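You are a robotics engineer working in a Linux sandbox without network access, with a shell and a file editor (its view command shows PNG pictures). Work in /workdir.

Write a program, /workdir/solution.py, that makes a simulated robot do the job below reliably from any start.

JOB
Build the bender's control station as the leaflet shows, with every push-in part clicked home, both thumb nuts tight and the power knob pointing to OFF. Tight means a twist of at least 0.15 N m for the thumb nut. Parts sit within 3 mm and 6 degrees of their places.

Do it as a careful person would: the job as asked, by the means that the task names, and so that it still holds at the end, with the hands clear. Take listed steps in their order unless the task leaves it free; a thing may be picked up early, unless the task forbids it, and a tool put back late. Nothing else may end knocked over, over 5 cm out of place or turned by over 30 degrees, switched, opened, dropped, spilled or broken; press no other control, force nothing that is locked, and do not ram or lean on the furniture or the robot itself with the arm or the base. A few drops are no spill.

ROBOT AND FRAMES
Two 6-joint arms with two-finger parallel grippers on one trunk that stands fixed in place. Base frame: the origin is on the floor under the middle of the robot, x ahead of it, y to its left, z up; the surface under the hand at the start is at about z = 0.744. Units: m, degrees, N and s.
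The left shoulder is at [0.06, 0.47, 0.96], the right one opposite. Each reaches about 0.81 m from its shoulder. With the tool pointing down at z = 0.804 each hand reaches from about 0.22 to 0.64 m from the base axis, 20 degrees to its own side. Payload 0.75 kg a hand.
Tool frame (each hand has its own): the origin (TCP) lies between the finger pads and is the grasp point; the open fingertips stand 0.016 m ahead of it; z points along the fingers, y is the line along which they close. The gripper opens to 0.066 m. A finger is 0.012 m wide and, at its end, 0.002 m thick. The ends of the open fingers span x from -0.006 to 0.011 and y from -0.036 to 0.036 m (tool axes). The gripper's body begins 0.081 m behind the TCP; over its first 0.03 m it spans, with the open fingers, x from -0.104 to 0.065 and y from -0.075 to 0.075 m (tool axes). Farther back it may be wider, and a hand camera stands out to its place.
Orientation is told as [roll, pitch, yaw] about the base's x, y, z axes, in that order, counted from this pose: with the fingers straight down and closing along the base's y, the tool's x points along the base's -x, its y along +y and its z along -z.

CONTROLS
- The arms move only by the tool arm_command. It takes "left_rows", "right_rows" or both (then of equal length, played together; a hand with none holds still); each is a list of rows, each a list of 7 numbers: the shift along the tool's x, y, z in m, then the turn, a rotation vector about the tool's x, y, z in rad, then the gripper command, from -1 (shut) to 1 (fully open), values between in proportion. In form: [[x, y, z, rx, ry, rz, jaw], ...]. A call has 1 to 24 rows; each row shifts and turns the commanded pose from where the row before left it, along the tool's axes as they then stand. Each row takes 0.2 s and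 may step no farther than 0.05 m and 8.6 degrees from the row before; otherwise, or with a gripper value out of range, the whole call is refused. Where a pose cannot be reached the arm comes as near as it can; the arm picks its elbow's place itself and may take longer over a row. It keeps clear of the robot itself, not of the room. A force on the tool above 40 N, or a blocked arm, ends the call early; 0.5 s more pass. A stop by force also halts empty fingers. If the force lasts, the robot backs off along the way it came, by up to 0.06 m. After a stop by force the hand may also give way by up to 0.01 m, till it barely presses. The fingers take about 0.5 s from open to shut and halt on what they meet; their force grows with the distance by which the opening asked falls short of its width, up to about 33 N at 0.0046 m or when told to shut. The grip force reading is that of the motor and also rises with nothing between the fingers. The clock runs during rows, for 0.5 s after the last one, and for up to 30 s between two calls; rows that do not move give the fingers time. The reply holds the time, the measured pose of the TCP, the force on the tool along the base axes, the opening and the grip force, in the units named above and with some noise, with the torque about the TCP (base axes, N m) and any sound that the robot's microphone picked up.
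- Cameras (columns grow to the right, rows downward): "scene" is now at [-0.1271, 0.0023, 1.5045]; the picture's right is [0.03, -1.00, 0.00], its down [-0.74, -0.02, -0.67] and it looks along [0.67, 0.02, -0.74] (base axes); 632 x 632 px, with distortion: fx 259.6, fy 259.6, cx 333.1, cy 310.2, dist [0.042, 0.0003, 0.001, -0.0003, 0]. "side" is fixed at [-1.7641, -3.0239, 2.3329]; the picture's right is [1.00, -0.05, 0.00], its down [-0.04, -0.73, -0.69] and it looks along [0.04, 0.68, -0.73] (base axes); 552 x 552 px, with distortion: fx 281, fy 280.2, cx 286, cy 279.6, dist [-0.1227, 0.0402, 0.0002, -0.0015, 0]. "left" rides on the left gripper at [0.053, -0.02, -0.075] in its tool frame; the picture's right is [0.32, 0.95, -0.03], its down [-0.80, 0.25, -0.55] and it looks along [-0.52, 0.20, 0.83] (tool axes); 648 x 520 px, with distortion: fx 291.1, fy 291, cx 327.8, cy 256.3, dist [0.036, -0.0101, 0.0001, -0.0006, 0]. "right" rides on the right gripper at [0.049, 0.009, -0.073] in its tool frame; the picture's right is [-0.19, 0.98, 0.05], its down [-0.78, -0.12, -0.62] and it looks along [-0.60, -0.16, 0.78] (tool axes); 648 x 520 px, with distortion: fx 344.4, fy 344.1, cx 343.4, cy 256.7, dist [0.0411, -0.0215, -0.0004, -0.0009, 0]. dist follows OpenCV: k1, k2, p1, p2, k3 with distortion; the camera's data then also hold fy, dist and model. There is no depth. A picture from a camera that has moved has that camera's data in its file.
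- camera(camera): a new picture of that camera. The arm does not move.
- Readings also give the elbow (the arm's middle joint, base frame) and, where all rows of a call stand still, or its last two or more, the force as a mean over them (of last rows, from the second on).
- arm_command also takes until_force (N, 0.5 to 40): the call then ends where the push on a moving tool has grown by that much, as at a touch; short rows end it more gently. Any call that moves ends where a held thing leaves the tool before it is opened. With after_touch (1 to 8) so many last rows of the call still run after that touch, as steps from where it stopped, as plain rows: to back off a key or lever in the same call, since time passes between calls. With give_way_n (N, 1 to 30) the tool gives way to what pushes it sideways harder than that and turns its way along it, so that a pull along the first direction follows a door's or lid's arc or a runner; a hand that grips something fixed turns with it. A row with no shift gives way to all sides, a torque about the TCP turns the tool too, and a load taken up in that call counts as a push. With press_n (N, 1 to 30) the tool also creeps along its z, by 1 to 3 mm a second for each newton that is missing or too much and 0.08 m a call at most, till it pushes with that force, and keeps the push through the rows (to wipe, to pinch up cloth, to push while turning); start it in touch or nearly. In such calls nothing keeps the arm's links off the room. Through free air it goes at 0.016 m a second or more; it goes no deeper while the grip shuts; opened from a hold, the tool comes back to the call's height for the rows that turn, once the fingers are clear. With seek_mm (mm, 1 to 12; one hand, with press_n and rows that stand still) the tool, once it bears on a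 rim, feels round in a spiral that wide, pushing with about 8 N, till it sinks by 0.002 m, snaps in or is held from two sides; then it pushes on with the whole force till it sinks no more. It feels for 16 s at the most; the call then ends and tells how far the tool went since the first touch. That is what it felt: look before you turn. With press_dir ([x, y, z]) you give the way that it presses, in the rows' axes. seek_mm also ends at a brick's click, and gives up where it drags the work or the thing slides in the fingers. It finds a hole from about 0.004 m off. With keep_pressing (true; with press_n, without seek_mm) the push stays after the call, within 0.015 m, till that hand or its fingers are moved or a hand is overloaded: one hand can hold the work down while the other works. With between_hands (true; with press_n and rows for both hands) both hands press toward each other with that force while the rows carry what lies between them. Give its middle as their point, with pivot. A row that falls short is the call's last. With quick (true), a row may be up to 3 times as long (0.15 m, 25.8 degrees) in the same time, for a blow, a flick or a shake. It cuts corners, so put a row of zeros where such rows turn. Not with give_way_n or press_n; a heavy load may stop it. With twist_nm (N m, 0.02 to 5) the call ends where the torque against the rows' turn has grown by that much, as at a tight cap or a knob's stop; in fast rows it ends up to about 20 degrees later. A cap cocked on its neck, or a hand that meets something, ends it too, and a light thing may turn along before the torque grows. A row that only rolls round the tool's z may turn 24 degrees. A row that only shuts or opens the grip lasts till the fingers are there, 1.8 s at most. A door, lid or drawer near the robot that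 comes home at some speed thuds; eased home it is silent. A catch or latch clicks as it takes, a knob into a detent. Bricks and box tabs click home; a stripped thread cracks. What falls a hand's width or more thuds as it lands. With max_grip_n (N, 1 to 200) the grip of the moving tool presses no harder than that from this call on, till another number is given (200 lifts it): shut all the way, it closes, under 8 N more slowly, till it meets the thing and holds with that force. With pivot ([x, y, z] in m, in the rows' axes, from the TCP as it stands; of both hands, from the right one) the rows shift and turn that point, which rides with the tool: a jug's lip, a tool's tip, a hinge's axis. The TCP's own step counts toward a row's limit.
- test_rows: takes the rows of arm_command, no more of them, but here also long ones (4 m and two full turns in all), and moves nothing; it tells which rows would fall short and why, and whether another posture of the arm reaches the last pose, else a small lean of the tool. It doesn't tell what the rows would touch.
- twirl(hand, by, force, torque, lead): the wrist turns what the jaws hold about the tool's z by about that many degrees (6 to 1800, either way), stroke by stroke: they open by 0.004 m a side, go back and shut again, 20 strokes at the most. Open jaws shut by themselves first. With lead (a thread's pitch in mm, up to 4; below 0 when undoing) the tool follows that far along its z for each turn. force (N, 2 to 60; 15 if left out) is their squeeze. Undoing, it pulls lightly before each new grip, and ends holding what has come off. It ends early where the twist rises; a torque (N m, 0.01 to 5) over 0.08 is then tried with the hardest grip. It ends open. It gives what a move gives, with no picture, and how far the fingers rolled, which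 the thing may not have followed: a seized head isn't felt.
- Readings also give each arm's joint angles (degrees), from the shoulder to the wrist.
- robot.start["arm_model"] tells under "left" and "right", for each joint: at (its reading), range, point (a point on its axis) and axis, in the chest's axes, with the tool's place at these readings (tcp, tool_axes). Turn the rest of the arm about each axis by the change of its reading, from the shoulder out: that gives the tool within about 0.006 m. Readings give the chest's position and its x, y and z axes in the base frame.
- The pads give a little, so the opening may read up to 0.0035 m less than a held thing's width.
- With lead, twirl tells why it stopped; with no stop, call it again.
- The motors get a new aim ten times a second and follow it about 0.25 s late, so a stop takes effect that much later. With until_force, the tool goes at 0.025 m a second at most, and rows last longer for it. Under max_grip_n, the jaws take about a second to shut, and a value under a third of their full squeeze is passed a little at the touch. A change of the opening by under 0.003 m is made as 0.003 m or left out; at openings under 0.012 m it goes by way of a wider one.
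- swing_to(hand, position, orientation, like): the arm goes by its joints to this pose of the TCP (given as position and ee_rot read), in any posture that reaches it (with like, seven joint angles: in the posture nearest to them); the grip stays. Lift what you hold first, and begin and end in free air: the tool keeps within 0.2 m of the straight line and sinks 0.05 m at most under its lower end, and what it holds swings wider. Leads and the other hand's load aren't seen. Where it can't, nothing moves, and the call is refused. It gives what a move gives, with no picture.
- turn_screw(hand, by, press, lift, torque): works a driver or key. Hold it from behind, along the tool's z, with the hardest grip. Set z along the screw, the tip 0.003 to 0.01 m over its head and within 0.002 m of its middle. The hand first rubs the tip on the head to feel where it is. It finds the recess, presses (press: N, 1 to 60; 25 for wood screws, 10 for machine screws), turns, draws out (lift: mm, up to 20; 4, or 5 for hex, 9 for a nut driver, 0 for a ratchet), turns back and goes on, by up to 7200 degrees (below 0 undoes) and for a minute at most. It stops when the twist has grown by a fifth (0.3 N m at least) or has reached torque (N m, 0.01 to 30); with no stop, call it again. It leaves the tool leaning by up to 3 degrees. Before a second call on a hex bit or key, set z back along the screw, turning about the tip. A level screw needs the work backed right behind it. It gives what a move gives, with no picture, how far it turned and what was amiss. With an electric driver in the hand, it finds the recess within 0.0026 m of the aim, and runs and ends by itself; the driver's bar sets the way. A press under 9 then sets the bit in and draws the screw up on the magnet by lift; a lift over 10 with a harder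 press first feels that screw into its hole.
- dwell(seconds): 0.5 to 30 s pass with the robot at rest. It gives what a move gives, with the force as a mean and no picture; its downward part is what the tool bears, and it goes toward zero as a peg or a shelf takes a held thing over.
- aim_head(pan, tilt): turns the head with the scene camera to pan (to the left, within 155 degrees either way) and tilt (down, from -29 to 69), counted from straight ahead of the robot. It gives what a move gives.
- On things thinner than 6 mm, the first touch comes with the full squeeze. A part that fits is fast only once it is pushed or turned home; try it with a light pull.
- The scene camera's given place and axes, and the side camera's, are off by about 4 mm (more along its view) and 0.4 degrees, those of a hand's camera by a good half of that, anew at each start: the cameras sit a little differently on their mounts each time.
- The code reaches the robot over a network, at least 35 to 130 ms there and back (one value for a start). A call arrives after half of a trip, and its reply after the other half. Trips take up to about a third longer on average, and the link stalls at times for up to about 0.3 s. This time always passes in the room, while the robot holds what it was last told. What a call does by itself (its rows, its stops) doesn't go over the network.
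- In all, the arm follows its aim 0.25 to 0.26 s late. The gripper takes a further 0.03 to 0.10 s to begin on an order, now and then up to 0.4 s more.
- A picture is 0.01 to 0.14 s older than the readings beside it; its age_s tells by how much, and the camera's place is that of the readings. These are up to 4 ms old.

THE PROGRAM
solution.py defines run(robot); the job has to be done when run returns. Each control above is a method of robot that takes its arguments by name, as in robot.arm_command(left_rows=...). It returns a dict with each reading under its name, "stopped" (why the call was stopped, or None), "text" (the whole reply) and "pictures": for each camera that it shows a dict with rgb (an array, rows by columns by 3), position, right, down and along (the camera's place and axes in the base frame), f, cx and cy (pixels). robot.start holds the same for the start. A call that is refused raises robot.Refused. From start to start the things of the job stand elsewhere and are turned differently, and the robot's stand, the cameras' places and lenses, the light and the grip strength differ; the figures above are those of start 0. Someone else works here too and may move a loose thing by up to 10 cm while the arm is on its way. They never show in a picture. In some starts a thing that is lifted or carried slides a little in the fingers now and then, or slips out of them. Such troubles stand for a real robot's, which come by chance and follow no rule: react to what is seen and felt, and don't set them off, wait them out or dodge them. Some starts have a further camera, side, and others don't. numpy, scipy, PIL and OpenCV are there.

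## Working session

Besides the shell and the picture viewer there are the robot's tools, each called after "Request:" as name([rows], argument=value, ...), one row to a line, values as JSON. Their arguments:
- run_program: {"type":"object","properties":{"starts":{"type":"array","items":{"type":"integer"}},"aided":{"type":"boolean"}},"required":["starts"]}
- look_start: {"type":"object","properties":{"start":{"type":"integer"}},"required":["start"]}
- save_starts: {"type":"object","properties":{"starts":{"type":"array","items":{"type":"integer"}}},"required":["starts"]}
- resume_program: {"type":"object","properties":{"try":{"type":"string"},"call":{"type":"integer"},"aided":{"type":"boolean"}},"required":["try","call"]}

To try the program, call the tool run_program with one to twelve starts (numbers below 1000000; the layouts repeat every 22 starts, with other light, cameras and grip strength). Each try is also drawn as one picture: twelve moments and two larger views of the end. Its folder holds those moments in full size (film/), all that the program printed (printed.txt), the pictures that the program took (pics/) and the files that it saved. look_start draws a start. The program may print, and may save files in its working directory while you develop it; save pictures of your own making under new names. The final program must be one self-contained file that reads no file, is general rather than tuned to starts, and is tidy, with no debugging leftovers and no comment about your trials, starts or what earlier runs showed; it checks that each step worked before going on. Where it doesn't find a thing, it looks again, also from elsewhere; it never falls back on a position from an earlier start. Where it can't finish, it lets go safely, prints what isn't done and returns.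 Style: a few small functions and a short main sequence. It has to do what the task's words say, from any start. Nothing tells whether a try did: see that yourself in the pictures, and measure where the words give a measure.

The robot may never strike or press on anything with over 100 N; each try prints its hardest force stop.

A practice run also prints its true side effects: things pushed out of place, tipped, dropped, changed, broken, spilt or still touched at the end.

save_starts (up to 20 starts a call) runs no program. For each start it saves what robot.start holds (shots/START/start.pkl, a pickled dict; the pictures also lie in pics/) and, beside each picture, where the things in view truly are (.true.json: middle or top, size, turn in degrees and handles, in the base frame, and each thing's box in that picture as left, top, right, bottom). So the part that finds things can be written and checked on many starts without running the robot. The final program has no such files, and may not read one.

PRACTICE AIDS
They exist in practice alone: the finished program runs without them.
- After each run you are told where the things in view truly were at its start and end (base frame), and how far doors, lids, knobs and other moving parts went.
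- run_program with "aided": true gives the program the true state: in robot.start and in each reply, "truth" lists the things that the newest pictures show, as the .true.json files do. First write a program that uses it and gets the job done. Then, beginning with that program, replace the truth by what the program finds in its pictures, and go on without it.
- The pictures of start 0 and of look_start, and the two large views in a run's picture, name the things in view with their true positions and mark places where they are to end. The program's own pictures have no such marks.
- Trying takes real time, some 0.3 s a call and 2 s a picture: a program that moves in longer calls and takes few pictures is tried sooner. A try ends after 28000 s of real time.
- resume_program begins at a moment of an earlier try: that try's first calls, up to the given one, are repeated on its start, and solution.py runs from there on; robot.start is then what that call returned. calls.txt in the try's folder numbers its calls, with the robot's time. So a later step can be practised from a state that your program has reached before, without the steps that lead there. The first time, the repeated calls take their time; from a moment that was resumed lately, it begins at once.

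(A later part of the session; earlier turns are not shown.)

```bash
cd /workdir/src; cat p1_geo.py p2_shapes.py
```

```text
"""Builds the bender's control station with two soft arms and their hand cameras.

Lengths are in millimetres, angles in radians, poses are 4 x 4 matrices in the base frame.
"""
from contextlib import suppress
from copy import copy
from functools import cache, cached_property
from itertools import product

import cv2
import numpy as np
from scipy.spatial import ConvexHull
from scipy.spatial.transform import Rotation

# ---------------------------------------------------------------- geometry

DEG = np.pi / 180
X, Y, Z = 0, 1, 2
inv, norm = np.linalg.inv, np.linalg.norm


class Failed(Exception):
    """A step did not work."""


def pose(rot=np.eye(3), at=(0, 0, 0)):
    out = np.zeros(np.broadcast_shapes(np.shape(rot)[:-2], np.shape(at)[:-1]) + (4, 4))
    out[..., :3, :3], out[..., :3, 3], out[..., 3, 3] = rot, at, 1
    return out


def shift(x=0, y=0, z=0):
    return pose(at=np.stack(np.broadcast_arrays(x, y, z), -1))


def turn(axis, angle):
    out = np.tile(np.eye(4), np.shape(angle) + (1, 1))
    i, j = (axis + 1) % 3, (axis + 2) % 3
    out[..., i, i] = out[..., j, j] = np.cos(angle)
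    out[..., j, i], out[..., i, j] = np.sin(angle), -np.sin(angle)
    return out


def apply(T, points):
    return np.asarray(points, float) @ np.swapaxes(T[..., :3, :3], -1, -2) + (T[..., None, :3, 3] if T.ndim > 2 else T[:3, 3])


def twist(T):
    return np.concatenate([T[..., :3, 3], Rotation.from_matrix(T[..., :3, :3]).as_rotvec()], -1)


def nudge(v):
    return pose(Rotation.from_rotvec(v[..., 3:]).as_matrix(), v[..., :3])


def blend(a, b, share):
    """Poses on the straight way from a to b."""
    return a @ nudge(np.multiply.outer(share, twist(inv(a) @ b)))


def flat(x, y, z, yaw):
    return shift(x, y, z) @ turn(Z, yaw)


def yaw_of(T):
    return np.arctan2(T[..., 1, 0], T[..., 0, 0])


def wrap(angle):
    return (angle + np.pi) % (2 * np.pi) - np.pi


def tilt_of(T):
    return np.arccos(np.clip(T[..., 2, 2], -1, 1))


def unit(v):
    return v / (norm(v, axis=-1, keepdims=True) + 1e-12)


# ---------------------------------------------------------------- kinematics

DOWN = pose(np.diag([-1.0, 1, -1]))
HANDED = {"left": -1, "right": 1}
SHOULDER = {"left": np.array([60, 470, 960.1]), "right": np.array([60, -470, 960.1])}
UPPER, CRANK, FOREARM, HAND = np.hypot(300, 60), np.arctan2(60, 300), 299.6, 199.5
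JOINT_LOW = np.array([-100, -70, 24, -100, 14, -172]) * DEG
JOINT_HIGH = np.array([100, 70, 160, 100, 121, 172]) * DEG


def forward(side, q):
    g, q = HANDED[side], np.moveaxis(q, -1, 0)
    elbow = pose(at=SHOULDER[side]) @ turn(Z, g * q[0]) @ turn(Y, q[1]) @ shift(60, 0, 300)
    wrist = elbow @ turn(Y, q[2] - np.pi / 2) @ shift(FOREARM)
    return wrist @ turn(X, g * q[3]) @ turn(Y, q[4]) @ turn(X, g * q[5]) @ turn(Y, np.pi / 2) @ shift(z=HAND)


def inverse(side, T):
    g, w = HANDED[side], T[..., :3, 3] - HAND * T[..., :3, 2] - SHOULDER[side]
    bearing, d = np.arctan2(w[..., 1], w[..., 0]), norm(w, axis=-1)
    lift = np.arccos(np.clip((UPPER**2 + d * d - FOREARM**2) / (2 * UPPER * d), -1, 1))
    shoulder = np.arccos(w[..., 2] / d) - lift - CRANK
    elbow = np.arccos(np.clip((d * d - UPPER**2 - FOREARM**2) / (2 * UPPER * FOREARM), -1, 1)) + CRANK
    M = turn(Y, np.pi / 2 - shoulder - elbow) @ turn(Z, -bearing) @ T @ turn(Y, -np.pi / 2)
    return np.stack([g * bearing, shoulder, elbow, g * np.arctan2(M[..., 1, 0], -M[..., 2, 0]),
                     np.arccos(np.clip(M[..., 0, 0], -1, 1)), g * np.arctan2(M[..., 0, 1], M[..., 0, 2])], -1)


def slack(q):
    """How far the joints are inside their working ranges."""
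    return np.minimum(q - JOINT_LOW, JOINT_HIGH - q).min(-1)


def jacobian(side, q, point=(0, 0, 0)):
    T = forward(side, q + np.r_[np.zeros((1, 6)), 1e-5 * np.eye(6)]) @ pose(at=point)
    return np.c_[T[1:, :3, 3] - T[0, :3, 3], twist(T[1:] @ inv(T[0]))[:, 3:]].T / 1e-5


def leaning(at, bearing, lean, spin=0):
    """A tool pose whose fingers lean toward the bearing."""
    return pose(at=at) @ turn(Z, bearing) @ turn(Y, -lean) @ DOWN @ turn(Z, spin)


# ---------------------------------------------------------------- shapes


def rect(width, depth, z, x=0, y=0):
    return np.array([(1, 1, 0), (-1, 1, 0), (-1, -1, 0), (1, -1, 0)]) * [width / 2, depth / 2, 0] + [x, y, z]


def ring(diameter, z, x=0, y=0, n=32):
    a = np.arange(n) * 2 * np.pi / n
    return np.c_[np.cos(a), np.sin(a), 0 * a] * diameter / 2 + [x, y, z]


def box(width, depth, low, high, x=0, y=0):
    return np.r_[rect(width, depth, low, x, y), rect(width, depth, high, x, y)]


def rod(diameter, low, high, x=0, y=0):
    return np.r_[ring(diameter, low, x, y), ring(diameter, high, x, y)]


class Shape:
    """Convex solids and flat marks, with points along the edges that a camera can see."""

    def __init__(self, solids, marks=(), step=2.0):
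        self.solids, self.corners, self.planes, edges = solids, np.vstack(solids), [], []
        for solid in solids:
            hull = ConvexHull(solid)
            self.planes.append(np.unique(hull.equations.round(6), axis=0))
            for (face, k), other in np.ndenumerate(hull.neighbors):
                n1, n2 = hull.equations[[face, other], :3]
                if face < other and n1 @ n2 < 0.99999:
                    edges.append((*solid[np.delete(hull.simplices[face], k)], n1, n2, n1 @ n2 < 0.5))
        for mark in marks:
            edges += [(a, b, (0, 0, 1), (0, 0, 1), True) for a, b in zip(mark, np.roll(mark, 1, 0))]
        rows = []
        for a, b, n1, n2, sharp in edges:
            n = int(np.clip(round(norm(b - a) / step), 1, 60))
            rows += [(*(a + (b - a) * (k + 0.5) / n), *(unit(b - a) * min(norm(b - a) / n, step)), *n1, *n2, sharp)
                     for k in range(n)]
        self.points, self.runs, self.n1, self.n2, sharp = np.split(np.array(rows), [3, 6, 9, 12], 1)
        self.sharp, self.middle = sharp[:, 0] > 0, (self.corners.min(0) + self.corners.max(0)) / 2

    def hides(self, eye, points, margin=-0.05):
        hidden = np.zeros(len(points), bool)
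        for planes in self.planes:
            rate = (points - eye) @ planes[:, :3].T + 1e-9
            cut = (margin - planes[:, :3] @ eye - planes[:, 3]) / rate
            hidden |= np.where(rate < 0, cut, 0).max(1, initial=0) < np.where(rate > 0, cut, 1).min(1, initial=1)
        return hidden

    def visible(self, eye, most):
        front1, front2 = (((eye - self.points) * n).sum(1) > 0 for n in (self.n1, self.n2))
        index = np.flatnonzero((front1 != front2) | (self.sharp & front1))
        index = index[::len(index) // most + 1]
        return index[~self.hides(eye, self.points[index])]


STUDS = [(-100, 32), (100, 32)]
SOCKETS = ([(x, 31, 27.9, 31.9, 18.8, 18.8) for x in (-60, -18)] + [(x, 31, 14.8, 33.8, 8.7, 23.6) for x in (19, 45, 71)]
           + [(x, -26, 22, 30, 12.7, 18.8) for x in (-22.5, 22.5, 67.5)])
COLLARS = [(x, -22) for x in (-22.5, 22.5, 67.5)]
BASE = Shape([box(240, 120, 0, 4), np.r_[box(232.8, 112.8, 4, 9.2), rect(229, 109, 11)], box(29.2, 29.2, 11, 38.1, -67.5, -24)]
             + [box(w, d, 11, 17.9, x, y) for x, y, w, d, _, _ in SOCKETS]
             + [rod(d, low, high, *at) for at in STUDS for d, low, high in ((11.8, 11, 62.2), (5, 62.2, 73))],
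             [rect(w, d, 17.9, x, y) for x, y, _, _, w, d in SOCKETS])
COVER = Shape([box(240, 120, 0, 60), box(23.7, 23.7, 60, 70.7, -67.5, -22), rod(30.1, 60, 62.2, 0, 34), rod(16.8, 62.2, 66.9, 0, 34)]
              + [rod(28.5, 60, 70.8, *at) for at in COLLARS],
              [rect(169.7, 39.8, 60, 0, 35.9), rect(8.7, 14.6, 70.7, -67.5, -22), ring(10.5, 66.9, 0, 34)]
              + [ring(6.7, 60, *at, n=16) for at in STUDS] + [ring(20.6, 70.8, *at) for at in COLLARS])
LEAFLET = Shape([apply(turn(X, 58 * DEG), box(406, 292, -2, 0, 0, 146))], step=5)
LEAFLET_ROOM = [box(430, 200 - y, 0, 2 * y + 20, 0, 95 + y / 2) for y in range(0, 120, 10)]
SURROUNDINGS = [box(175, 1400, 0, 845, 87.5), box(1100, 100, 0, 1100, 550, 710)]
FINGER_EDGES = np.array([[(16.03, 17.75, -20.11), (9.1, 2.6, 14.3)], [(7.9, -0.4, 15.3), (1.6, -0.43, 15.3)],
                         [(-1.6, -0.13, 12.2), (-14.58, 3.46, -23.72)]])
FINGER = np.array([(9, -0.4, 15.6), (-0.5, -0.4, 15.6), (9, 2, 15.8), (-0.5, 2, 15.8),
                   (22, 6, -50), (22, 31, -50), (-28, 7, -60), (-28, 35, -60)])


def on_fingers(points, opening):
    """Points of one finger, on each of the two."""
    return np.stack([(points + [0, opening / 2, 0]) * [1, side, 1] for side in (1, -1)])


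RELAY = Shape([box(17.6, 17.6, 0, 8), box(26.6, 21.8, 8, 12), box(26.5, 21.7, 12, 41.7)], step=1.5)
FUSE = Shape([box(7, 23, 0, 8.4), box(12.8, 27.7, 8.4, 30.6)], step=1.5)
BLOCK = Shape([box(11, 18, 0, 8.2), box(15.3, 27.3, 8.2, 31.3), box(5.3, 7.6, 31.3, 37.7)], step=1.5)
CAP = Shape([rod(17, 0, 11.3), np.r_[rod(22.6, 11.3, 20.1), ring(20.2, 22.2)]], [ring(20.2, 22.2)], step=1.5)
STOP = Shape([rod(17.2, 0, 11.5), rod(24, 11.5, 17.2), np.r_[rod(34.6, 17.2, 26.2), ring(23, 32)]], step=1.5)
LENS = Shape([np.r_[rod(26, 0, 19), ring(20, 23.3)]], [ring(20, 23.3)], step=1.5)
BULB = Shape([rod(9.4, 0, 9), np.r_[rod(12.5, 9, 18.2), ring(8.5, 21)]], [ring(8.5, 21)], step=1.5)
POINTER = np.array([(x, y, z) for x, y in ((6, -15.6), (-6, -15.6), (-6, 8.8), (0, 18.8), (6, 8.8)) for z in (16.5, 29.4)])
KNOB = Shape([box(8, 14, 0, 11.5), rod(27.9, 11.5, 16.5), POINTER], [rect(2.7, 15, 29.4, 0, 10.1)], step=1.5)
NUT = Shape([rod(14, 0, 5.2), rod(24, 5.2, 16.1)], [ring(6.6, 16.1, n=16)], step=1.5)


def finger_points():
    tip, root = FINGER[[[0, 1], [2, 3]]], FINGER[[[4, 6], [5, 7]]]
    edges = tip + np.multiply.outer(np.linspace(0, 1, 13) ** 1.6, root - tip)
    return np.linspace(edges[:, :, 0], edges[:, :, 1], 5).reshape(-1, 3)


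def body_points(mount):
    """Points on the gripper's body with its cameras, and on the room that they sweep as the hand draws back."""
    rail, bracket, camera = (grid.reshape(3, -1).T for grid in (
        np.mgrid[-35:35:5j, -100:100:13j, -72:-90:2j], np.mgrid[-104:35:9j, -45:45:6j, -81:-130:2j], np.mgrid[-13:13:3j, -13:13:3j, -22:1:2j]))
    return np.vstack([np.r_[rail, bracket, apply(mount, camera)] - (0, 0, back) for back in (0, 25, 50)])


FINGER_POINTS, ASKEW = finger_points(), 60


class Kind:
    """A kind of thing: how it looks, where and from which sides it is gripped, and where it goes."""

    def __init__(self, name, shape, hue, grip=None, turns=24, seats=(), rim=0, sides=range(0, 360, 15)):
        self.name, self.shape, self.hue, self.grip = name, shape, hue, np.array(grip)
        self.sides, self.turns, self.seats, self.rim = np.array(sides) * DEG, turns, seats, rim

    @cached_property
    def rests(self):
        """The ways in which it can lie, upright first."""
        weights = [ConvexHull(solid).volume for solid in self.shape.solids]
        corners = self.shape.corners - np.average([solid.mean(0) for solid in self.shape.solids], 0, weights)
        rests = [np.eye(4), turn(X, np.pi)]
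        for quarter in range(max(4 // self.turns, 1)):
            rolled = turn(X, np.arange(181) * DEG) @ turn(Z, quarter * np.pi / 2)
            height = -apply(rolled, corners)[..., 2].min(1)
            rests += [rolled[k] for k in range(50, 131) if height[k] <= height[k - 9:k + 10].min()]
        return rests

    def lying(self, rest, yaw, at, scale):
        """Its pose when it rests on the level of at, with its middle over that point."""
        turned = turn(Z, yaw) @ rest
        x, y, _ = apply(turned, self.shape.middle * scale)
        return pose(at=at) @ shift(-x, -y, -apply(turned, self.shape.corners * scale)[:, 2].min()) @ turned

    def alike(self, T):
        """The poses that cannot be told from T."""
        return T @ turn(Z, np.arange(self.turns) * 2 * np.pi / self.turns)

    @cache
    def grasps(self, arm, scale):
        """The tool's poses in the thing's frame, side by side; the widths gripped; how poor each hold is."""
        holds = np.array([(-4, 10, 0), (0, 10, 2), (1.5, 10, 5), (-4, 13.5, 8), (1.5, 14.5, 30)])
        side, lean, hold = (a.ravel() for a in np.meshgrid(self.sides, np.arange(-24, 24) * 7.5 * DEG, range(5), indexing="ij"))
        raised, depth, poor = holds[hold].T
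        across = np.where((lean == 0) & (self.shape is NUT), 0.5, 4)
        tools = pose(at=self.grip * scale) @ flat(0, 0, raised, side) @ turn(Y, -lean) @ DOWN @ shift(-across, 0, -depth)
        handle = max(k for k, planes in enumerate(self.shape.planes) if (planes @ np.r_[self.grip, 1]).max() < 0)
        widths = np.ptp(self.shape.solids[handle] @ tools[:, :3, 1].T, axis=0) * scale
        for k in range(len(tools)):
            points = apply(tools[k], np.r_[on_fingers(FINGER_POINTS, widths[k] + 4).reshape(-1, 3), arm.body]) / scale
            points = points[(abs(points - self.shape.middle) < np.ptp(self.shape.corners, axis=0) / 2 + 2).all(1)]
            if any(((points @ p[:, :3].T + p[:, 3]).max(1) < 1.5).any() for j, p in enumerate(self.shape.planes) if j != handle):
                poor[k] = np.inf
        askew = np.ptp(self.shape.planes[handle][:, :3] @ tools[:, :3, 1].T, axis=0) < 1.98
        return tools, widths, poor + ASKEW * askew


LEAFLET_KIND = Kind("leaflet", LEAFLET, "any")
BASE_KIND = Kind("base", BASE, "any", (-67.5, -24, 30), 1)
COVER_KIND = Kind("cover", COVER, "any", (22.5, -22, 67.5), 1, [(0, 0, 5.5)], 10.5, (30, 45, 60, 210, 225, 240))
NUT_KIND = Kind("thumb nut", NUT, "amber", (0, 0, 9.5), 24, [(*at, 60) for at in STUDS], rim=8)
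INNER = [Kind("relay", RELAY, "amber", (0, 0, 34), 2, [(x, 31, 10) for x in (-60, -18)], 8),
         Kind("fuse carrier", FUSE, "white", (0, 0, 26), 2, [(x, 31, 10) for x in (19, 45, 71)], 8),
         Kind("green contact block", BLOCK, "green", (0, 0, 26), 2, [(x, -26, 10) for x in (-22.5, 22.5)], 8),
         Kind("red contact block", BLOCK, "red", (0, 0, 26), 2, [(67.5, -26, 10)], 8)]
OUTER = [Kind("pilot bulb", BULB, "white", (0, 0, 15.5), 24, [(0, 34, 60)], rim=7),
         Kind("lamp lens", LENS, "amber", (0, 0, 15), 24, [(0, 34, 62.2)], rim=4.8),
         Kind("power knob", KNOB, "black", (0, -2, 24.5), 1, [(-67.5, -22, 59.3)], 11.5),
         Kind("green button cap", CAP, "green", (0, 0, 19.5), 24, [(-22.5, -22, 59.3)], rim=11.5),
         Kind("black button cap", CAP, "black", (0, 0, 19.5), 24, [(22.5, -22, 59.3)], rim=11.5),
         Kind("stop button cap", STOP, "red", (0, 0, 25), 24, [(67.5, -22, 59.3)], rim=11.5)]
PARTS = INNER + [NUT_KIND] + OUTER
```

```bash
cd /workdir/src; cat p3_vis.py
```

```text
# ---------------------------------------------------------------- fitting shapes to pictures

PAD, TABLE = 80, 744.0
# How far a fit may stray from its guess, along and about the three axes.
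ANYWHERE, LEVEL, ON_TABLE = (20, 20, 20, 0.1, 0.1, 0.1), (5, 5, 0.4, 0.003, 0.003, 0.1), (10, 10, 0.01, 1e-4, 1e-4, 0.1)
HELD_FAST, SLID = (0.7, 0.4, 0.03, 1e-3, 1e-3, 0.015), (2, 0.4, 1.5, 0.004, 0.004, 0.015)
NEARLY, EXACTLY = (1.5, 1.5, 1.5, 0.004, 0.004, 0.004), (0.15, 0.15, 0.03, 1e-3, 1e-3, 1e-3)
PROPPED = (10, 10, 1, 0.06, 0.06, 0.1)


def on_table(points):
    return (abs(points[..., 0] - 535) < 365) & (abs(points[..., 1]) < 600)


class View:
    """One picture, with its camera's place, and the floor on which things are looked for in it."""

    level, floor = TABLE, staticmethod(on_table)

    def __init__(self, picture):
        self.rgb, self.lens = picture["rgb"], np.array(picture["dist"], float)
        self.focal, self.centre = np.array([picture["f"], picture["fy"]]), np.array([picture["cx"], picture["cy"]])
        axes = Rotation.from_matrix(np.transpose([picture["right"], picture["down"], picture["along"]]))
        self.told = self.camera = pose(axes.as_matrix(), np.multiply(picture["position"], 1000))
        self.clear = np.zeros(self.rgb.shape[:2], np.uint8)
        self.clear[3:-3, 3:-3] = 1

    def project(self, points):
        p = apply(inv(self.camera), points)
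        x, y = (p[..., k] / np.maximum(p[..., 2], 5) for k in (0, 1))
        k1, k2, p1, p2, _ = self.lens
        r2 = np.minimum(x * x + y * y, 2.2)
        radial = 1 + k1 * r2 + k2 * r2 * r2
        return np.stack([x * radial + 2 * p1 * x * y + p2 * (r2 + 2 * x * x),
                         y * radial + 2 * p2 * x * y + p1 * (r2 + 2 * y * y)], -1) * self.focal + self.centre

    def rays(self, pixels):
        matrix = np.array([[self.focal[0], 0, self.centre[0]], [0, self.focal[1], self.centre[1]], [0, 0, 1]])
        xy = cv2.undistortPoints(np.array(pixels, float).reshape(-1, 1, 2), matrix, self.lens)[:, 0]
        return unit(np.c_[xy, np.ones(len(xy))]) @ self.camera[:3, :3].T

    def cast(self, pixels, z):
        """Where the pixels' rays meet the height z."""
        rays = self.rays(pixels)
        return self.camera[:3, 3] + rays * (z - self.camera[2, 3]) / np.minimum(rays[:, 2:], -1e-3)

    def paint(self, mask, solids, value=1, rim=0):
        for solid in solids:
            outline = cv2.convexHull((self.project(solid).clip(-9e3, 9e3) * 16).astype(np.int32))
            cv2.fillConvexPoly(mask, outline, value, shift=4)
            if rim:
                cv2.polylines(mask, [outline], True, value, 2 * rim, shift=4)
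        return mask

    def without(self, solids):
        """The same view, blind where the solids are."""
        view = copy(self)
        view.image, view.hues, view.edge_maps = self.image, self.hues, self.edge_maps
        view.clear = self.paint(self.clear.copy(), solids, 0, rim=2)
        return view

    def shows(self, pixels):
        x, y = np.moveaxis(pixels.round().clip(0, np.subtract(self.clear.shape[::-1], 1)).astype(int), -1, 0)
        return self.clear[y, x] > 0

    def edges(self, shape, T, scale, most=2000):
        """The edge points in view, their pixels, normals in the picture and weights, and their share of all."""
        index = shape.visible((inv(T) @ self.camera)[:3, 3] / scale, most)
        shown = self.shows(self.project(apply(T, shape.points[index] * scale)))
        index = index[shown]
        points = shape.points[index] * scale
        pixels = self.project(apply(T, points))
        run = self.project(apply(T, points + shape.runs[index] * 0.1)) - pixels
        return points, pixels, unit(run)[:, ::-1] * [-1, 1], np.minimum(norm(run, axis=1) * 10 / 3, 1), len(index) / max(len(shown), 1)

    def profiles(self, pixels, normals, reach):
        """Offsets along the normals, and how the picture changes there."""
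        steps, total = np.arange(-reach - 1, reach + 1.1, 0.5), 0
        for aside in (-1, 0, 1):
            at = ((pixels + aside * normals[:, ::-1] * [1, -1])[:, None] + steps[:, None] * normals[:, None]).astype(np.float32)
            total = total + cv2.remap(self.image, at, None, cv2.INTER_CUBIC, borderMode=cv2.BORDER_REPLICATE) / 3
        return steps[1:-1], total[:, 2:] - total[:, :-2]

    def outline(self, shape, T, scale):
        """A window of the picture, and in it the masks of the shape and of a band round it."""
        solids = [apply(T, solid * scale) for solid in shape.solids]
        pixels = self.project(np.vstack(solids))
        (x0, y0), (x1, y1) = np.clip([pixels.min(0) - 6, pixels.max(0) + 7], 0, self.clear.shape[::-1]).astype(int)
        window = np.s_[min(y0, y1 - 1) if y1 else 0:max(y1, 1), min(x0, x1 - 1) if x1 else 0:max(x1, 1)]
        inside = self.paint(np.zeros_like(self.clear), solids)[window]
        band = cv2.dilate(inside, np.ones((9, 9))) - inside
        return window, inside * self.clear[window], band * self.clear[window]

    def contrast(self, kind, T, scale):
        """How much more of the kind's hue there is in its outline than round it."""
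        window, inside, band = self.outline(kind.shape, T, scale)
        weights = inside / (inside.sum() + 1) - band / (band.sum() + 1)
        return max((self.hues[kind.hue][window] * weights).sum(), 0.6 * (self.hues["any"][window] * weights).sum())

    @cached_property
    def image(self):
        return cv2.GaussianBlur(np.sqrt(self.rgb.astype(np.float32) + 10) * 22, (0, 0), 0.7)

    @cached_property
    def edge_maps(self):
        """How strong the edges are, for eight directions."""
        gx, gy = cv2.Sobel(self.image, -1, 1, 0) / 8, cv2.Sobel(self.image, -1, 0, 1) / 8
        xx, xy, yy = (gx * gx).sum(2), (gx * gy).sum(2), (gy * gy).sum(2)
        strength = (xx + yy) / (xx + yy + 36 + cv2.GaussianBlur(xx + yy, (0, 0), 2))
        angle = np.arctan2(2 * xy, xx - yy) / 2
        return [np.pad(cv2.GaussianBlur(strength * (np.cos(angle - k * np.pi / 8) ** 6 - 0.15), (0, 0), 1.2) * self.clear, PAD)
                for k in range(8)]

    @cached_property
    def hues(self):
        """For each hue, how far each pixel has it; the floor's colour is the yardstick."""
        light = 2 * np.log(self.image)
        small = cv2.blur(light, (8, 8))[4::8, 4::8]
        pixels = np.indices(small.shape[:2]).reshape(2, -1).T[:, ::-1] * 8 + 4
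        bare = (self.floor(self.cast(pixels, self.level)) & self.shows(pixels)).reshape(small.shape[:2])
        usual = np.median(small[bare] if bare.any() else small[0], 0)
        bare = np.float32(bare & ((small - usual).std(2) < 0.06) & (abs(small - usual).max(2) < 0.7))
        ground = (cv2.GaussianBlur(small * bare[..., None], (0, 0), 5) + 1e-3 * usual) / (cv2.GaussianBlur(bare, (0, 0), 5) + 1e-3)[..., None]
        red, green, blue = np.moveaxis(light - cv2.resize(ground, light.shape[1::-1]), 2, 0)
        greenish, warm = ramp(np.minimum(green - red + 0.05, green - blue), 0.13, 0.28), ramp(red - blue, 0.38, 0.62)
        reddish, dim = ramp(red - 2 * green + blue, 0.2, 0.5), ramp(-green, 0.35, 0.7)
        untinted, plain = ramp(red - blue, 0.08, 0.18), (1 - greenish) * (1 - ramp(red - blue, 0.45, 0.7))
        bright = np.maximum(ramp(green, 0.2, 0.4), ramp(np.float32(self.rgb[..., 0]), 230, 242) * ramp(red, 0.06, 0.15))
        shadow = ramp(blue - red, -0.1, 0.05) * (self.floor is on_table)
        return {"green": greenish, "red": warm * reddish, "amber": warm * (1 - reddish), "any": np.max([untinted, dim, greenish], 0),
                "white": plain * (1 - dim) * np.maximum(untinted, bright), "black": plain * dim * (1 - shadow)}


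def ramp(value, low, high):
    return np.clip((value - low) / (high - low), 0, 1)


def nearest_peaks(steps, slope, blur):
    """For each profile the offset of the likeliest edge, and a weight from 0 to 1."""
    a, b, c = slope[:, :-2], slope[:, 1:-1], slope[:, 2:]
    offset = steps[1:-1] + 0.25 * np.clip((a - c) / (a - 2 * b + c - 1e-6), -1, 1)
    weight = ((b > a) & (b >= c)) * b * b / (b * b + 100) * np.exp(-0.5 * (offset / blur) ** 2)
    best = np.arange(len(b)), weight.argmax(1)
    return offset[best], weight[best]


def refine(view, shape, T, scale, blurs=(3, 3, 2, 2, 1.5, 1.5, 1, 1, 1), doubt=ANYWHERE, frame=np.eye(4)):
    """Pulls the shape's edges onto the picture's: the pose, the share of edges found, and its information."""
    axes = np.kron(np.eye(2), (inv(frame) @ T)[:3, :3])
    first, hold = T, axes.T @ np.diag(np.power(doubt, -2.0)) @ axes
    for blur in blurs:
        points, pixels, normals, length, _ = view.edges(shape, T, scale)
        if len(points) < 12:
            return first, 0, hold
        steps, slope = view.profiles(pixels, normals, int(2.5 * blur + 1))
        offset, found = nearest_peaks(steps, norm(slope, axis=2), blur)
        J = ((view.project(apply(T @ nudge(np.eye(6) * 1e-4), points)) - pixels) * normals).sum(2) / 1e-4
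        weighted = J * found * length / blur**2
        information = weighted @ J.T + hold
        T = T @ nudge(np.linalg.solve(information, weighted @ offset + hold @ twist(inv(T) @ first)))
    return T, found @ length / length.sum(), information


def slide(view, kind, poses, scale, reach, level=True):
    """Slides each pose's outline over the picture, on its level or round the camera; gives the best spots, best first."""
    hue, size, results = np.pad(view.hues[kind.hue], PAD), 2 * reach + 1, []
    for T in poses:
        _, pixels, normals, length, share = view.edges(kind.shape, T, scale, 200)
        if share < 0.08:
            continue
        (rows, columns), inside, band = view.outline(kind.shape, T, scale)
        around = hue[rows.start + PAD - reach:rows.stop + PAD + reach, columns.start + PAD - reach:columns.stop + PAD + reach]
        votes = 0.3 * cv2.matchTemplate(around, np.float32(inside / (inside.sum() + 1) - band / (band.sum() + 1)), cv2.TM_CCORR)
        bins = np.round(np.arctan2(normals[:, 1], normals[:, 0]) * 8 / np.pi).astype(int) % 8
        for (x, y), k, weight in zip((pixels.round().astype(int) + PAD - reach).tolist(), bins, (length / length.sum()).tolist()):
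            votes += weight * view.edge_maps[k][y:y + size, x:x + size]
        middle, eye = apply(T, kind.shape.middle * scale), view.camera[:3, 3]
        move = np.array(np.unravel_index(votes.argmax(), votes.shape))[::-1] - reach
        ray = view.rays(view.project(middle) + move)[0]
        distance = (middle[2] - eye[2]) / min(ray[2], -1e-3) if level else norm(middle - eye)
        results.append((votes.max() * min(share + 0.2, 1), pose(at=eye + ray * distance - middle) @ T))
    return [T for _, T in sorted(results, key=lambda r: -r[0])]


def spot(view, kind):
    """Searches the head camera's whole picture for a big thing: its pose, its scale and how well it fits."""
    poses = [flat(x, y, TABLE, yaw * DEG) for x in range(320, 900, 130) for y in range(-455, 500, 130) for yaw in range(-170, 0, 10)]
    poses, fits = [T for T in slide(view, kind, poses, 1.02, 30) if on_table(T[:3, 3])][:10], []
    for scale in np.arange(0.9, 1.16, 0.05):
        for T in slide(view, kind, [T @ turn(Z, yaw * DEG) for T in poses for yaw in (-4, 0, 4)], scale, 12)[:3]:
            T, score, _ = refine(view, kind.shape, T, scale, (2, 1.5, 1, 1), ON_TABLE)
            fits.append((T, scale, score + view.contrast(kind, T, scale) / 2))
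    return max(fits, key=lambda fit: fit[2])


def locate(view, kind, T, scale, reach, doubt=ANYWHERE):
    """Fits a big thing that is within about reach pixels of where it is expected."""
    spread = np.linspace(-1, 1, 1 + 2 * (reach // 25)) * reach / 60
    guesses = [pose(at=(T - view.camera)[:3, 3] * 0.08 * far) @ T @ turn(Z, 0.13 * yaw) for far in spread for yaw in spread]
    guesses = [T] + slide(view, kind, guesses if reach >= 25 else [T], scale, reach)[:3]
    return max((refine(view, kind.shape, T, scale, (4, 3, 3, 3, 2, 2, 2, 1.5, 1.5, 1, 1, 1), doubt) for T in guesses), key=lambda fit: fit[1])


def match(view, kind, T, scale, reach):
    """Fits a part that lies on the view's floor within reach pixels of T: its pose and how well it fits."""
    for T in slide(view, kind, [T], scale, reach):
        T, score, _ = refine(view, kind.shape, T, scale, (2, 1.5, 1, 1), ON_TABLE if view.floor is on_table else PROPPED)
        return T, (score + view.contrast(kind, T, scale)) / 2
    return T, 0


def blobs(view, hue):
    """The places over the floor where the picture has a patch of the hue that could be a part."""
    mask = cv2.morphologyEx(np.uint8(view.hues[hue] * view.clear > 0.6), cv2.MORPH_OPEN, np.ones((5, 5)))
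    depth, places = cv2.distanceTransform(cv2.morphologyEx(mask, cv2.MORPH_CLOSE, np.ones((7, 7))), cv2.DIST_L2, 3), []
    while depth.max() > 4:
        row, column = np.unravel_index(depth.argmax(), depth.shape)
        at = view.cast((column, row), view.level + 15)[0]
        grain = norm(at - view.camera[:3, 3]) / view.focal[0]
        if view.floor(at) and grain < 1.2 and 3.5 < depth.max() * grain < 30:
            places.append(at)
        cv2.circle(depth, (int(column), int(row)), int(max(26 / grain, 2 * depth.max())), 0, -1)
    return places


def finger_offset(view, tool, opening):
    """How far the camera sits from its told place on the hand, from where it sees the fingers."""
    share = np.linspace(0, 1, 14)[:, None, None]
    points, ahead = (on_fingers(FINGER_EDGES[:, 0] * (1 - s) + FINGER_EDGES[:, 1] * s, opening).reshape(-1, 3)
                     for s in (share, share + 1e-3))
    outward, offset = np.repeat([[-1, 1], [1, -1]], len(points) // 2, 0), np.zeros(3)
    for reach in (36, 30, 20, 12, 8, 5, 3, 3):
        pixels = view.project(apply(tool, points - offset))
        normals = unit(view.project(apply(tool, ahead - offset)) - pixels)[:, ::-1] * outward
        steps, slope = view.profiles(pixels, normals, reach)
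        miss, weight = nearest_peaks(steps, slope.mean(2).clip(0) / 5, reach)
        J = ((view.project(apply(tool, points - offset - 0.01 * np.eye(3)[:, None])) - pixels) * normals).sum(2) / 0.01
        step = np.zeros(3)
        for _ in range(5):
            weighted = J * weight * view.shows(pixels) / (1 + ((miss - step @ J) * 6 / reach) ** 2)
            step = np.linalg.solve(weighted @ J.T + np.eye(3) / 6, weighted @ miss - offset / 6)
        offset += step
    return offset
```

```bash
cd /workdir/src; cat p4_arm.py p5_cal.py
```

```text
# ---------------------------------------------------------------- arms

WIDE, TOUCH, CLICKS = 66, 7, ("snap", "click", "pop")
STIFFNESS, LIFTER = np.array([2.0, 3.7, 4.0, 2.0, 2.3, 1.0]) * 1000 / DEG, np.eye(6)[1]


def friction_lead(q, way):
    """How far the motors' aim has to be ahead of joints that are to move the given ways."""
    load = np.sin(q[1] + CRANK)
    middle = np.array([0, -0.7 - 1.1 * load, -0.45, 0, 0, 0])
    return (middle + way * np.array([0.08, 0.7 + 0.45 * abs(load), 0.3, 0.12, 0.22, 0.15])) * DEG


def true_tool(side, errors, q):
    """The tool's pose for joint readings q, given the joints' offsets and the shoulder's."""
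    return pose(at=SHOULDER[side]) @ nudge(errors[6:12]) @ pose(at=-SHOULDER[side]) @ forward(side, q + errors[:6])


class Arm:
    """One arm, moved in true coordinates, with its joints' friction allowed for."""

    def __init__(self, robot, side):
        self.robot, self.side, self.errors = robot, side, np.zeros(18)
        self.jaw, self.clicked, self.adrift = WIDE, False, True
        self.read(robot.start)
        self.aim, self.goal = self.q - np.array([0, 0.9, 0.3, 0, 0, 0]) * DEG, self.q
        self.way, self.trim = np.zeros(6), np.zeros(6)
        view = View(robot.start["pictures"][side])
        self.told_mount = inv(self.tool) @ view.told
        self.mount = pose(at=finger_offset(view, self.tool, self.opening)) @ self.told_mount
        self.body = body_points(self.mount)

    def read(self, reply):
        side = self.side
        rot = Rotation.from_euler("xyz", reply[side + "_ee_rot"], degrees=True).as_matrix()
        self.q = inverse(side, pose(rot, np.multiply(reply[side + "_position"], 1000)) @ DOWN)
        self.opening = reply[side + "_width"] * 1000
        self.force = np.array(reply.get(side + "_mean force", reply[side + "_wrist_force"]))
        self.torque = reply[side + "_torque"][2]
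        self.listen(reply)

    def listen(self, reply):
        self.clicked |= any(sound in line for line in reply["text"].splitlines() if line.startswith("heard") for sound in CLICKS)

    @property
    def tool(self):
        return true_tool(self.side, self.errors, self.q)

    def joints(self, T):
        seat = pose(at=SHOULDER[self.side])
        return inverse(self.side, seat @ inv(nudge(self.errors[6:12])) @ inv(seat) @ T) - self.errors[:6]

    def bearing(self, at):
        return np.arctan2(at[1] - SHOULDER[self.side][1], at[0] - SHOULDER[self.side][0])

    def look(self):
        reply = self.robot.camera(camera=self.side)
        self.listen(reply)
        view = View(reply["pictures"][self.side])
        view.arm, view.q = self, inverse(self.side, view.told @ inv(self.told_mount))
        view.tool = true_tool(self.side, self.errors, view.q)
        view.camera = view.tool @ nudge(self.errors[12:]) @ self.mount
        view.paint(view.clear, apply(view.tool, on_fingers(FINGER, self.opening)), 0, rim=4)
        return view

    def send(self, aims, rest=0, **options):
        """Plays the motors' aims as rows; tells whether all were played."""
        rows, last = [], self.aim
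        for aim in aims:
            way = forward(self.side, np.linspace(last, aim, 9))
            shifted, turned = 8 * norm(twist(inv(way[:-1]) @ way[1:]).reshape(-1, 2, 3), axis=2).max(0)
            count = int(max(shifted / 46, turned / ((23 if (aim == last)[:5].all() else 8) * DEG))) + 1
            poses, last = forward(self.side, np.linspace(last, aim, count + 1)), aim
            rows += list(twist(inv(poses[:-1]) @ poses[1:]) / [1000, 1000, 1000, 1, 1, 1])
        rows = [[*map(float, row.round(9)), float(2 * self.jaw / WIDE - 1)] for row in rows + [np.zeros(6)] * rest]
        self.aim = last
        for first in range(0, len(rows), 24):
            reply = self.robot.arm_command(**{self.side + "_rows": rows[first:first + 24]}, **options)
            self.read(reply)
            self.adrift |= bool(reply["stopped"]) or "out of reach" in reply["text"]
            if reply["stopped"]:
                self.aim = self.goal = self.q
                return False
        return True

    def anchor(self):
        """Sets the motors' aim outright. Rows only add to it, and after a stop or a shortfall it is not known exactly."""
        T = forward(self.side, self.aim) @ DOWN
        angles = Rotation.from_matrix(T[:3, :3]).as_euler("xyz", degrees=True)
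        with suppress(self.robot.Refused):
            self.read(self.robot.swing_to(hand=self.side, position=(T[:3, 3] / 1000).tolist(), orientation=angles.tolist()))
            self.adrift, self.trim = False, np.zeros(6)

    def follow(self, path, touching=False, **options):
        """Takes the joints along the path, and learns from how far they end off it."""
        aims, edge = [], self.goal
        for q in path:
            moving = abs(q - edge) > np.where((q - edge) * self.way > 0, 0, 0.3 * DEG)
            self.way, edge = np.where(moving, np.sign(q - edge), self.way), np.where(moving, q, edge)
            aims.append(q + friction_lead(q, self.way) + self.trim)
        self.goal = path[-1]
        done = self.send(aims, **options)
        if done and not touching and self.force[2] < TOUCH:
            self.trim = (self.trim + 0.5 * (self.goal - self.q)).clip(-DEG, DEG)
        return done

    def line(self, T, pace=20, **options):
        """Moves the tool straight to T, by at most about pace in a row."""
        start = true_tool(self.side, self.errors, self.goal)
        step = twist(inv(start) @ T)
        count = int(1.5 * max(norm(step[:3]), norm(step[3:]) * 330) / pace) + 1
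        return self.follow(self.joints(blend(start, T, eased(count))), **options)

    def swing(self, T, pace=45):
        """Moves the joints evenly to T, with the tool's height changing evenly too."""
        if self.adrift:
            self.anchor()
        goal = self.joints(T)
        count = int(1.5 * max(norm(T[:3, 3] - self.tool[:3, 3]), abs(goal - self.q).max() * 330) / pace) + 2
        share = eased(count)
        poses = true_tool(self.side, self.errors, self.q + np.outer(share, goal - self.q))
        poses[:, 2, 3] = self.tool[2, 3] + share * (T[2, 3] - self.tool[2, 3])
        if not self.follow(self.joints(poses)):
            raise Failed(f"the {self.side} arm met something")

    def bear(self, T, point, force, rows=2, rest=0):
        """Pushes down through a point of the tool, by aiming the soft joints beyond the pose T."""
        self.goal = q = self.joints(T)
        give = -force * jacobian(self.side, q + self.errors[:6], point)[2] / STIFFNESS
        return self.send(np.linspace(self.aim, q + friction_lead(q, LIFTER) + self.trim * LIFTER + give, rows + 1)[1:], rest)

    def relax(self):
        self.goal, self.way = self.q, np.zeros(6)
        self.follow([self.q], touching=True)

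    def roll(self, angle, step=23 * DEG, **options):
        """Rolls the wrist alone to the angle, which grows clockwise."""
        aim = np.r_[self.aim[:5], HANDED[self.side] * angle]
        done = self.send(np.linspace(self.aim, aim, int(abs(aim[5] - self.aim[5]) / step) + 2)[1:], **options)
        self.goal = self.q
        return done

    def grip(self, opening, **options):
        self.jaw = np.clip(opening, 0, WIDE)
        self.send([], rest=1, **options)


def eased(count):
    return (1 - np.cos(np.arange(1, count + 1) * np.pi / count)) / 2


# ---------------------------------------------------------------- calibration


class Calibration:
    """Finds the arms' errors, the table's height and the kit's scale from many views of the big parts."""

    SPREAD = np.r_[np.array([1.5, 1, 1, 3, 3, 3]) * DEG, [4] * 3, [0.4 * DEG] * 3, [0.3] * 3, [0.25 * DEG] * 3]
    NOISE = np.diag([0.15] * 3 + [0.08 * DEG] * 3) ** 2

    def __init__(self, arms):
        self.arms, self.table, self.scale = arms, TABLE, 1.0
        self.places, self.sightings = np.zeros((0, 3)), {arm: [] for arm in arms}

    def new_place(self, T):
        self.places = np.r_[self.places, [[T[0, 3], T[1, 3], yaw_of(T)]]]
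        return len(self.places) - 1

    def place(self, index):
        x, y, yaw = self.places[index]
        return flat(x, y, self.table, yaw)

    def add(self, view, T, information, index, height=0):
        seen = inv(view.camera) @ T
        weight = np.linalg.cholesky(inv(inv(information) + self.NOISE)).T
        self.sightings[view.arm].append((view.q, seen[:3, :3], seen[:3, 3] / self.scale, weight, index, height))
        self.solve()

    def misses(self, state):
        (table, scale), places, out = state[36:38], state[38:].reshape(-1, 3), []
        for arm, errors in zip(self.arms, state[:36].reshape(2, 18)):
            if self.sightings[arm]:
                q, rot, at, weight, index, height = map(np.array, zip(*self.sightings[arm]))
                seen = true_tool(arm.side, errors, q) @ nudge(errors[12:]) @ arm.mount @ pose(rot, at * scale)
                x, y, yaw = places[index].T
                out.append(np.einsum("nij,nj->ni", weight, twist(inv(seen) @ flat(x, y, table + height * scale, yaw))))
        return np.vstack(out)

    def solve(self):
        state = np.r_[self.arms[0].errors, self.arms[1].errors, self.table, self.scale, self.places.ravel()]
        usual = np.r_[np.zeros(36), TABLE, 1, state[38:]]
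        hold = np.r_[self.SPREAD, self.SPREAD, 12, 0.06, np.tile([100, 100, 1], len(self.places))] ** -2.0
        for tolerance in (100, 30, 10, 5, 4):
            miss = self.misses(state)
            J = np.array([(self.misses(state + d) - miss).ravel() / 1e-6 for d in np.eye(len(state)) * 1e-6])
            weighted = J / np.repeat(1 + (norm(miss, axis=1) / tolerance) ** 2, 6)
            state -= np.linalg.solve(weighted @ J.T + np.diag(hold), weighted @ miss.ravel() + hold * (state - usual))
        self.arms[0].errors, self.arms[1].errors = state[:36].reshape(2, 18)
        (self.table, self.scale), self.places = state[36:38], state[38:].reshape(-1, 3)
        self.fit = norm(miss, axis=1)
```

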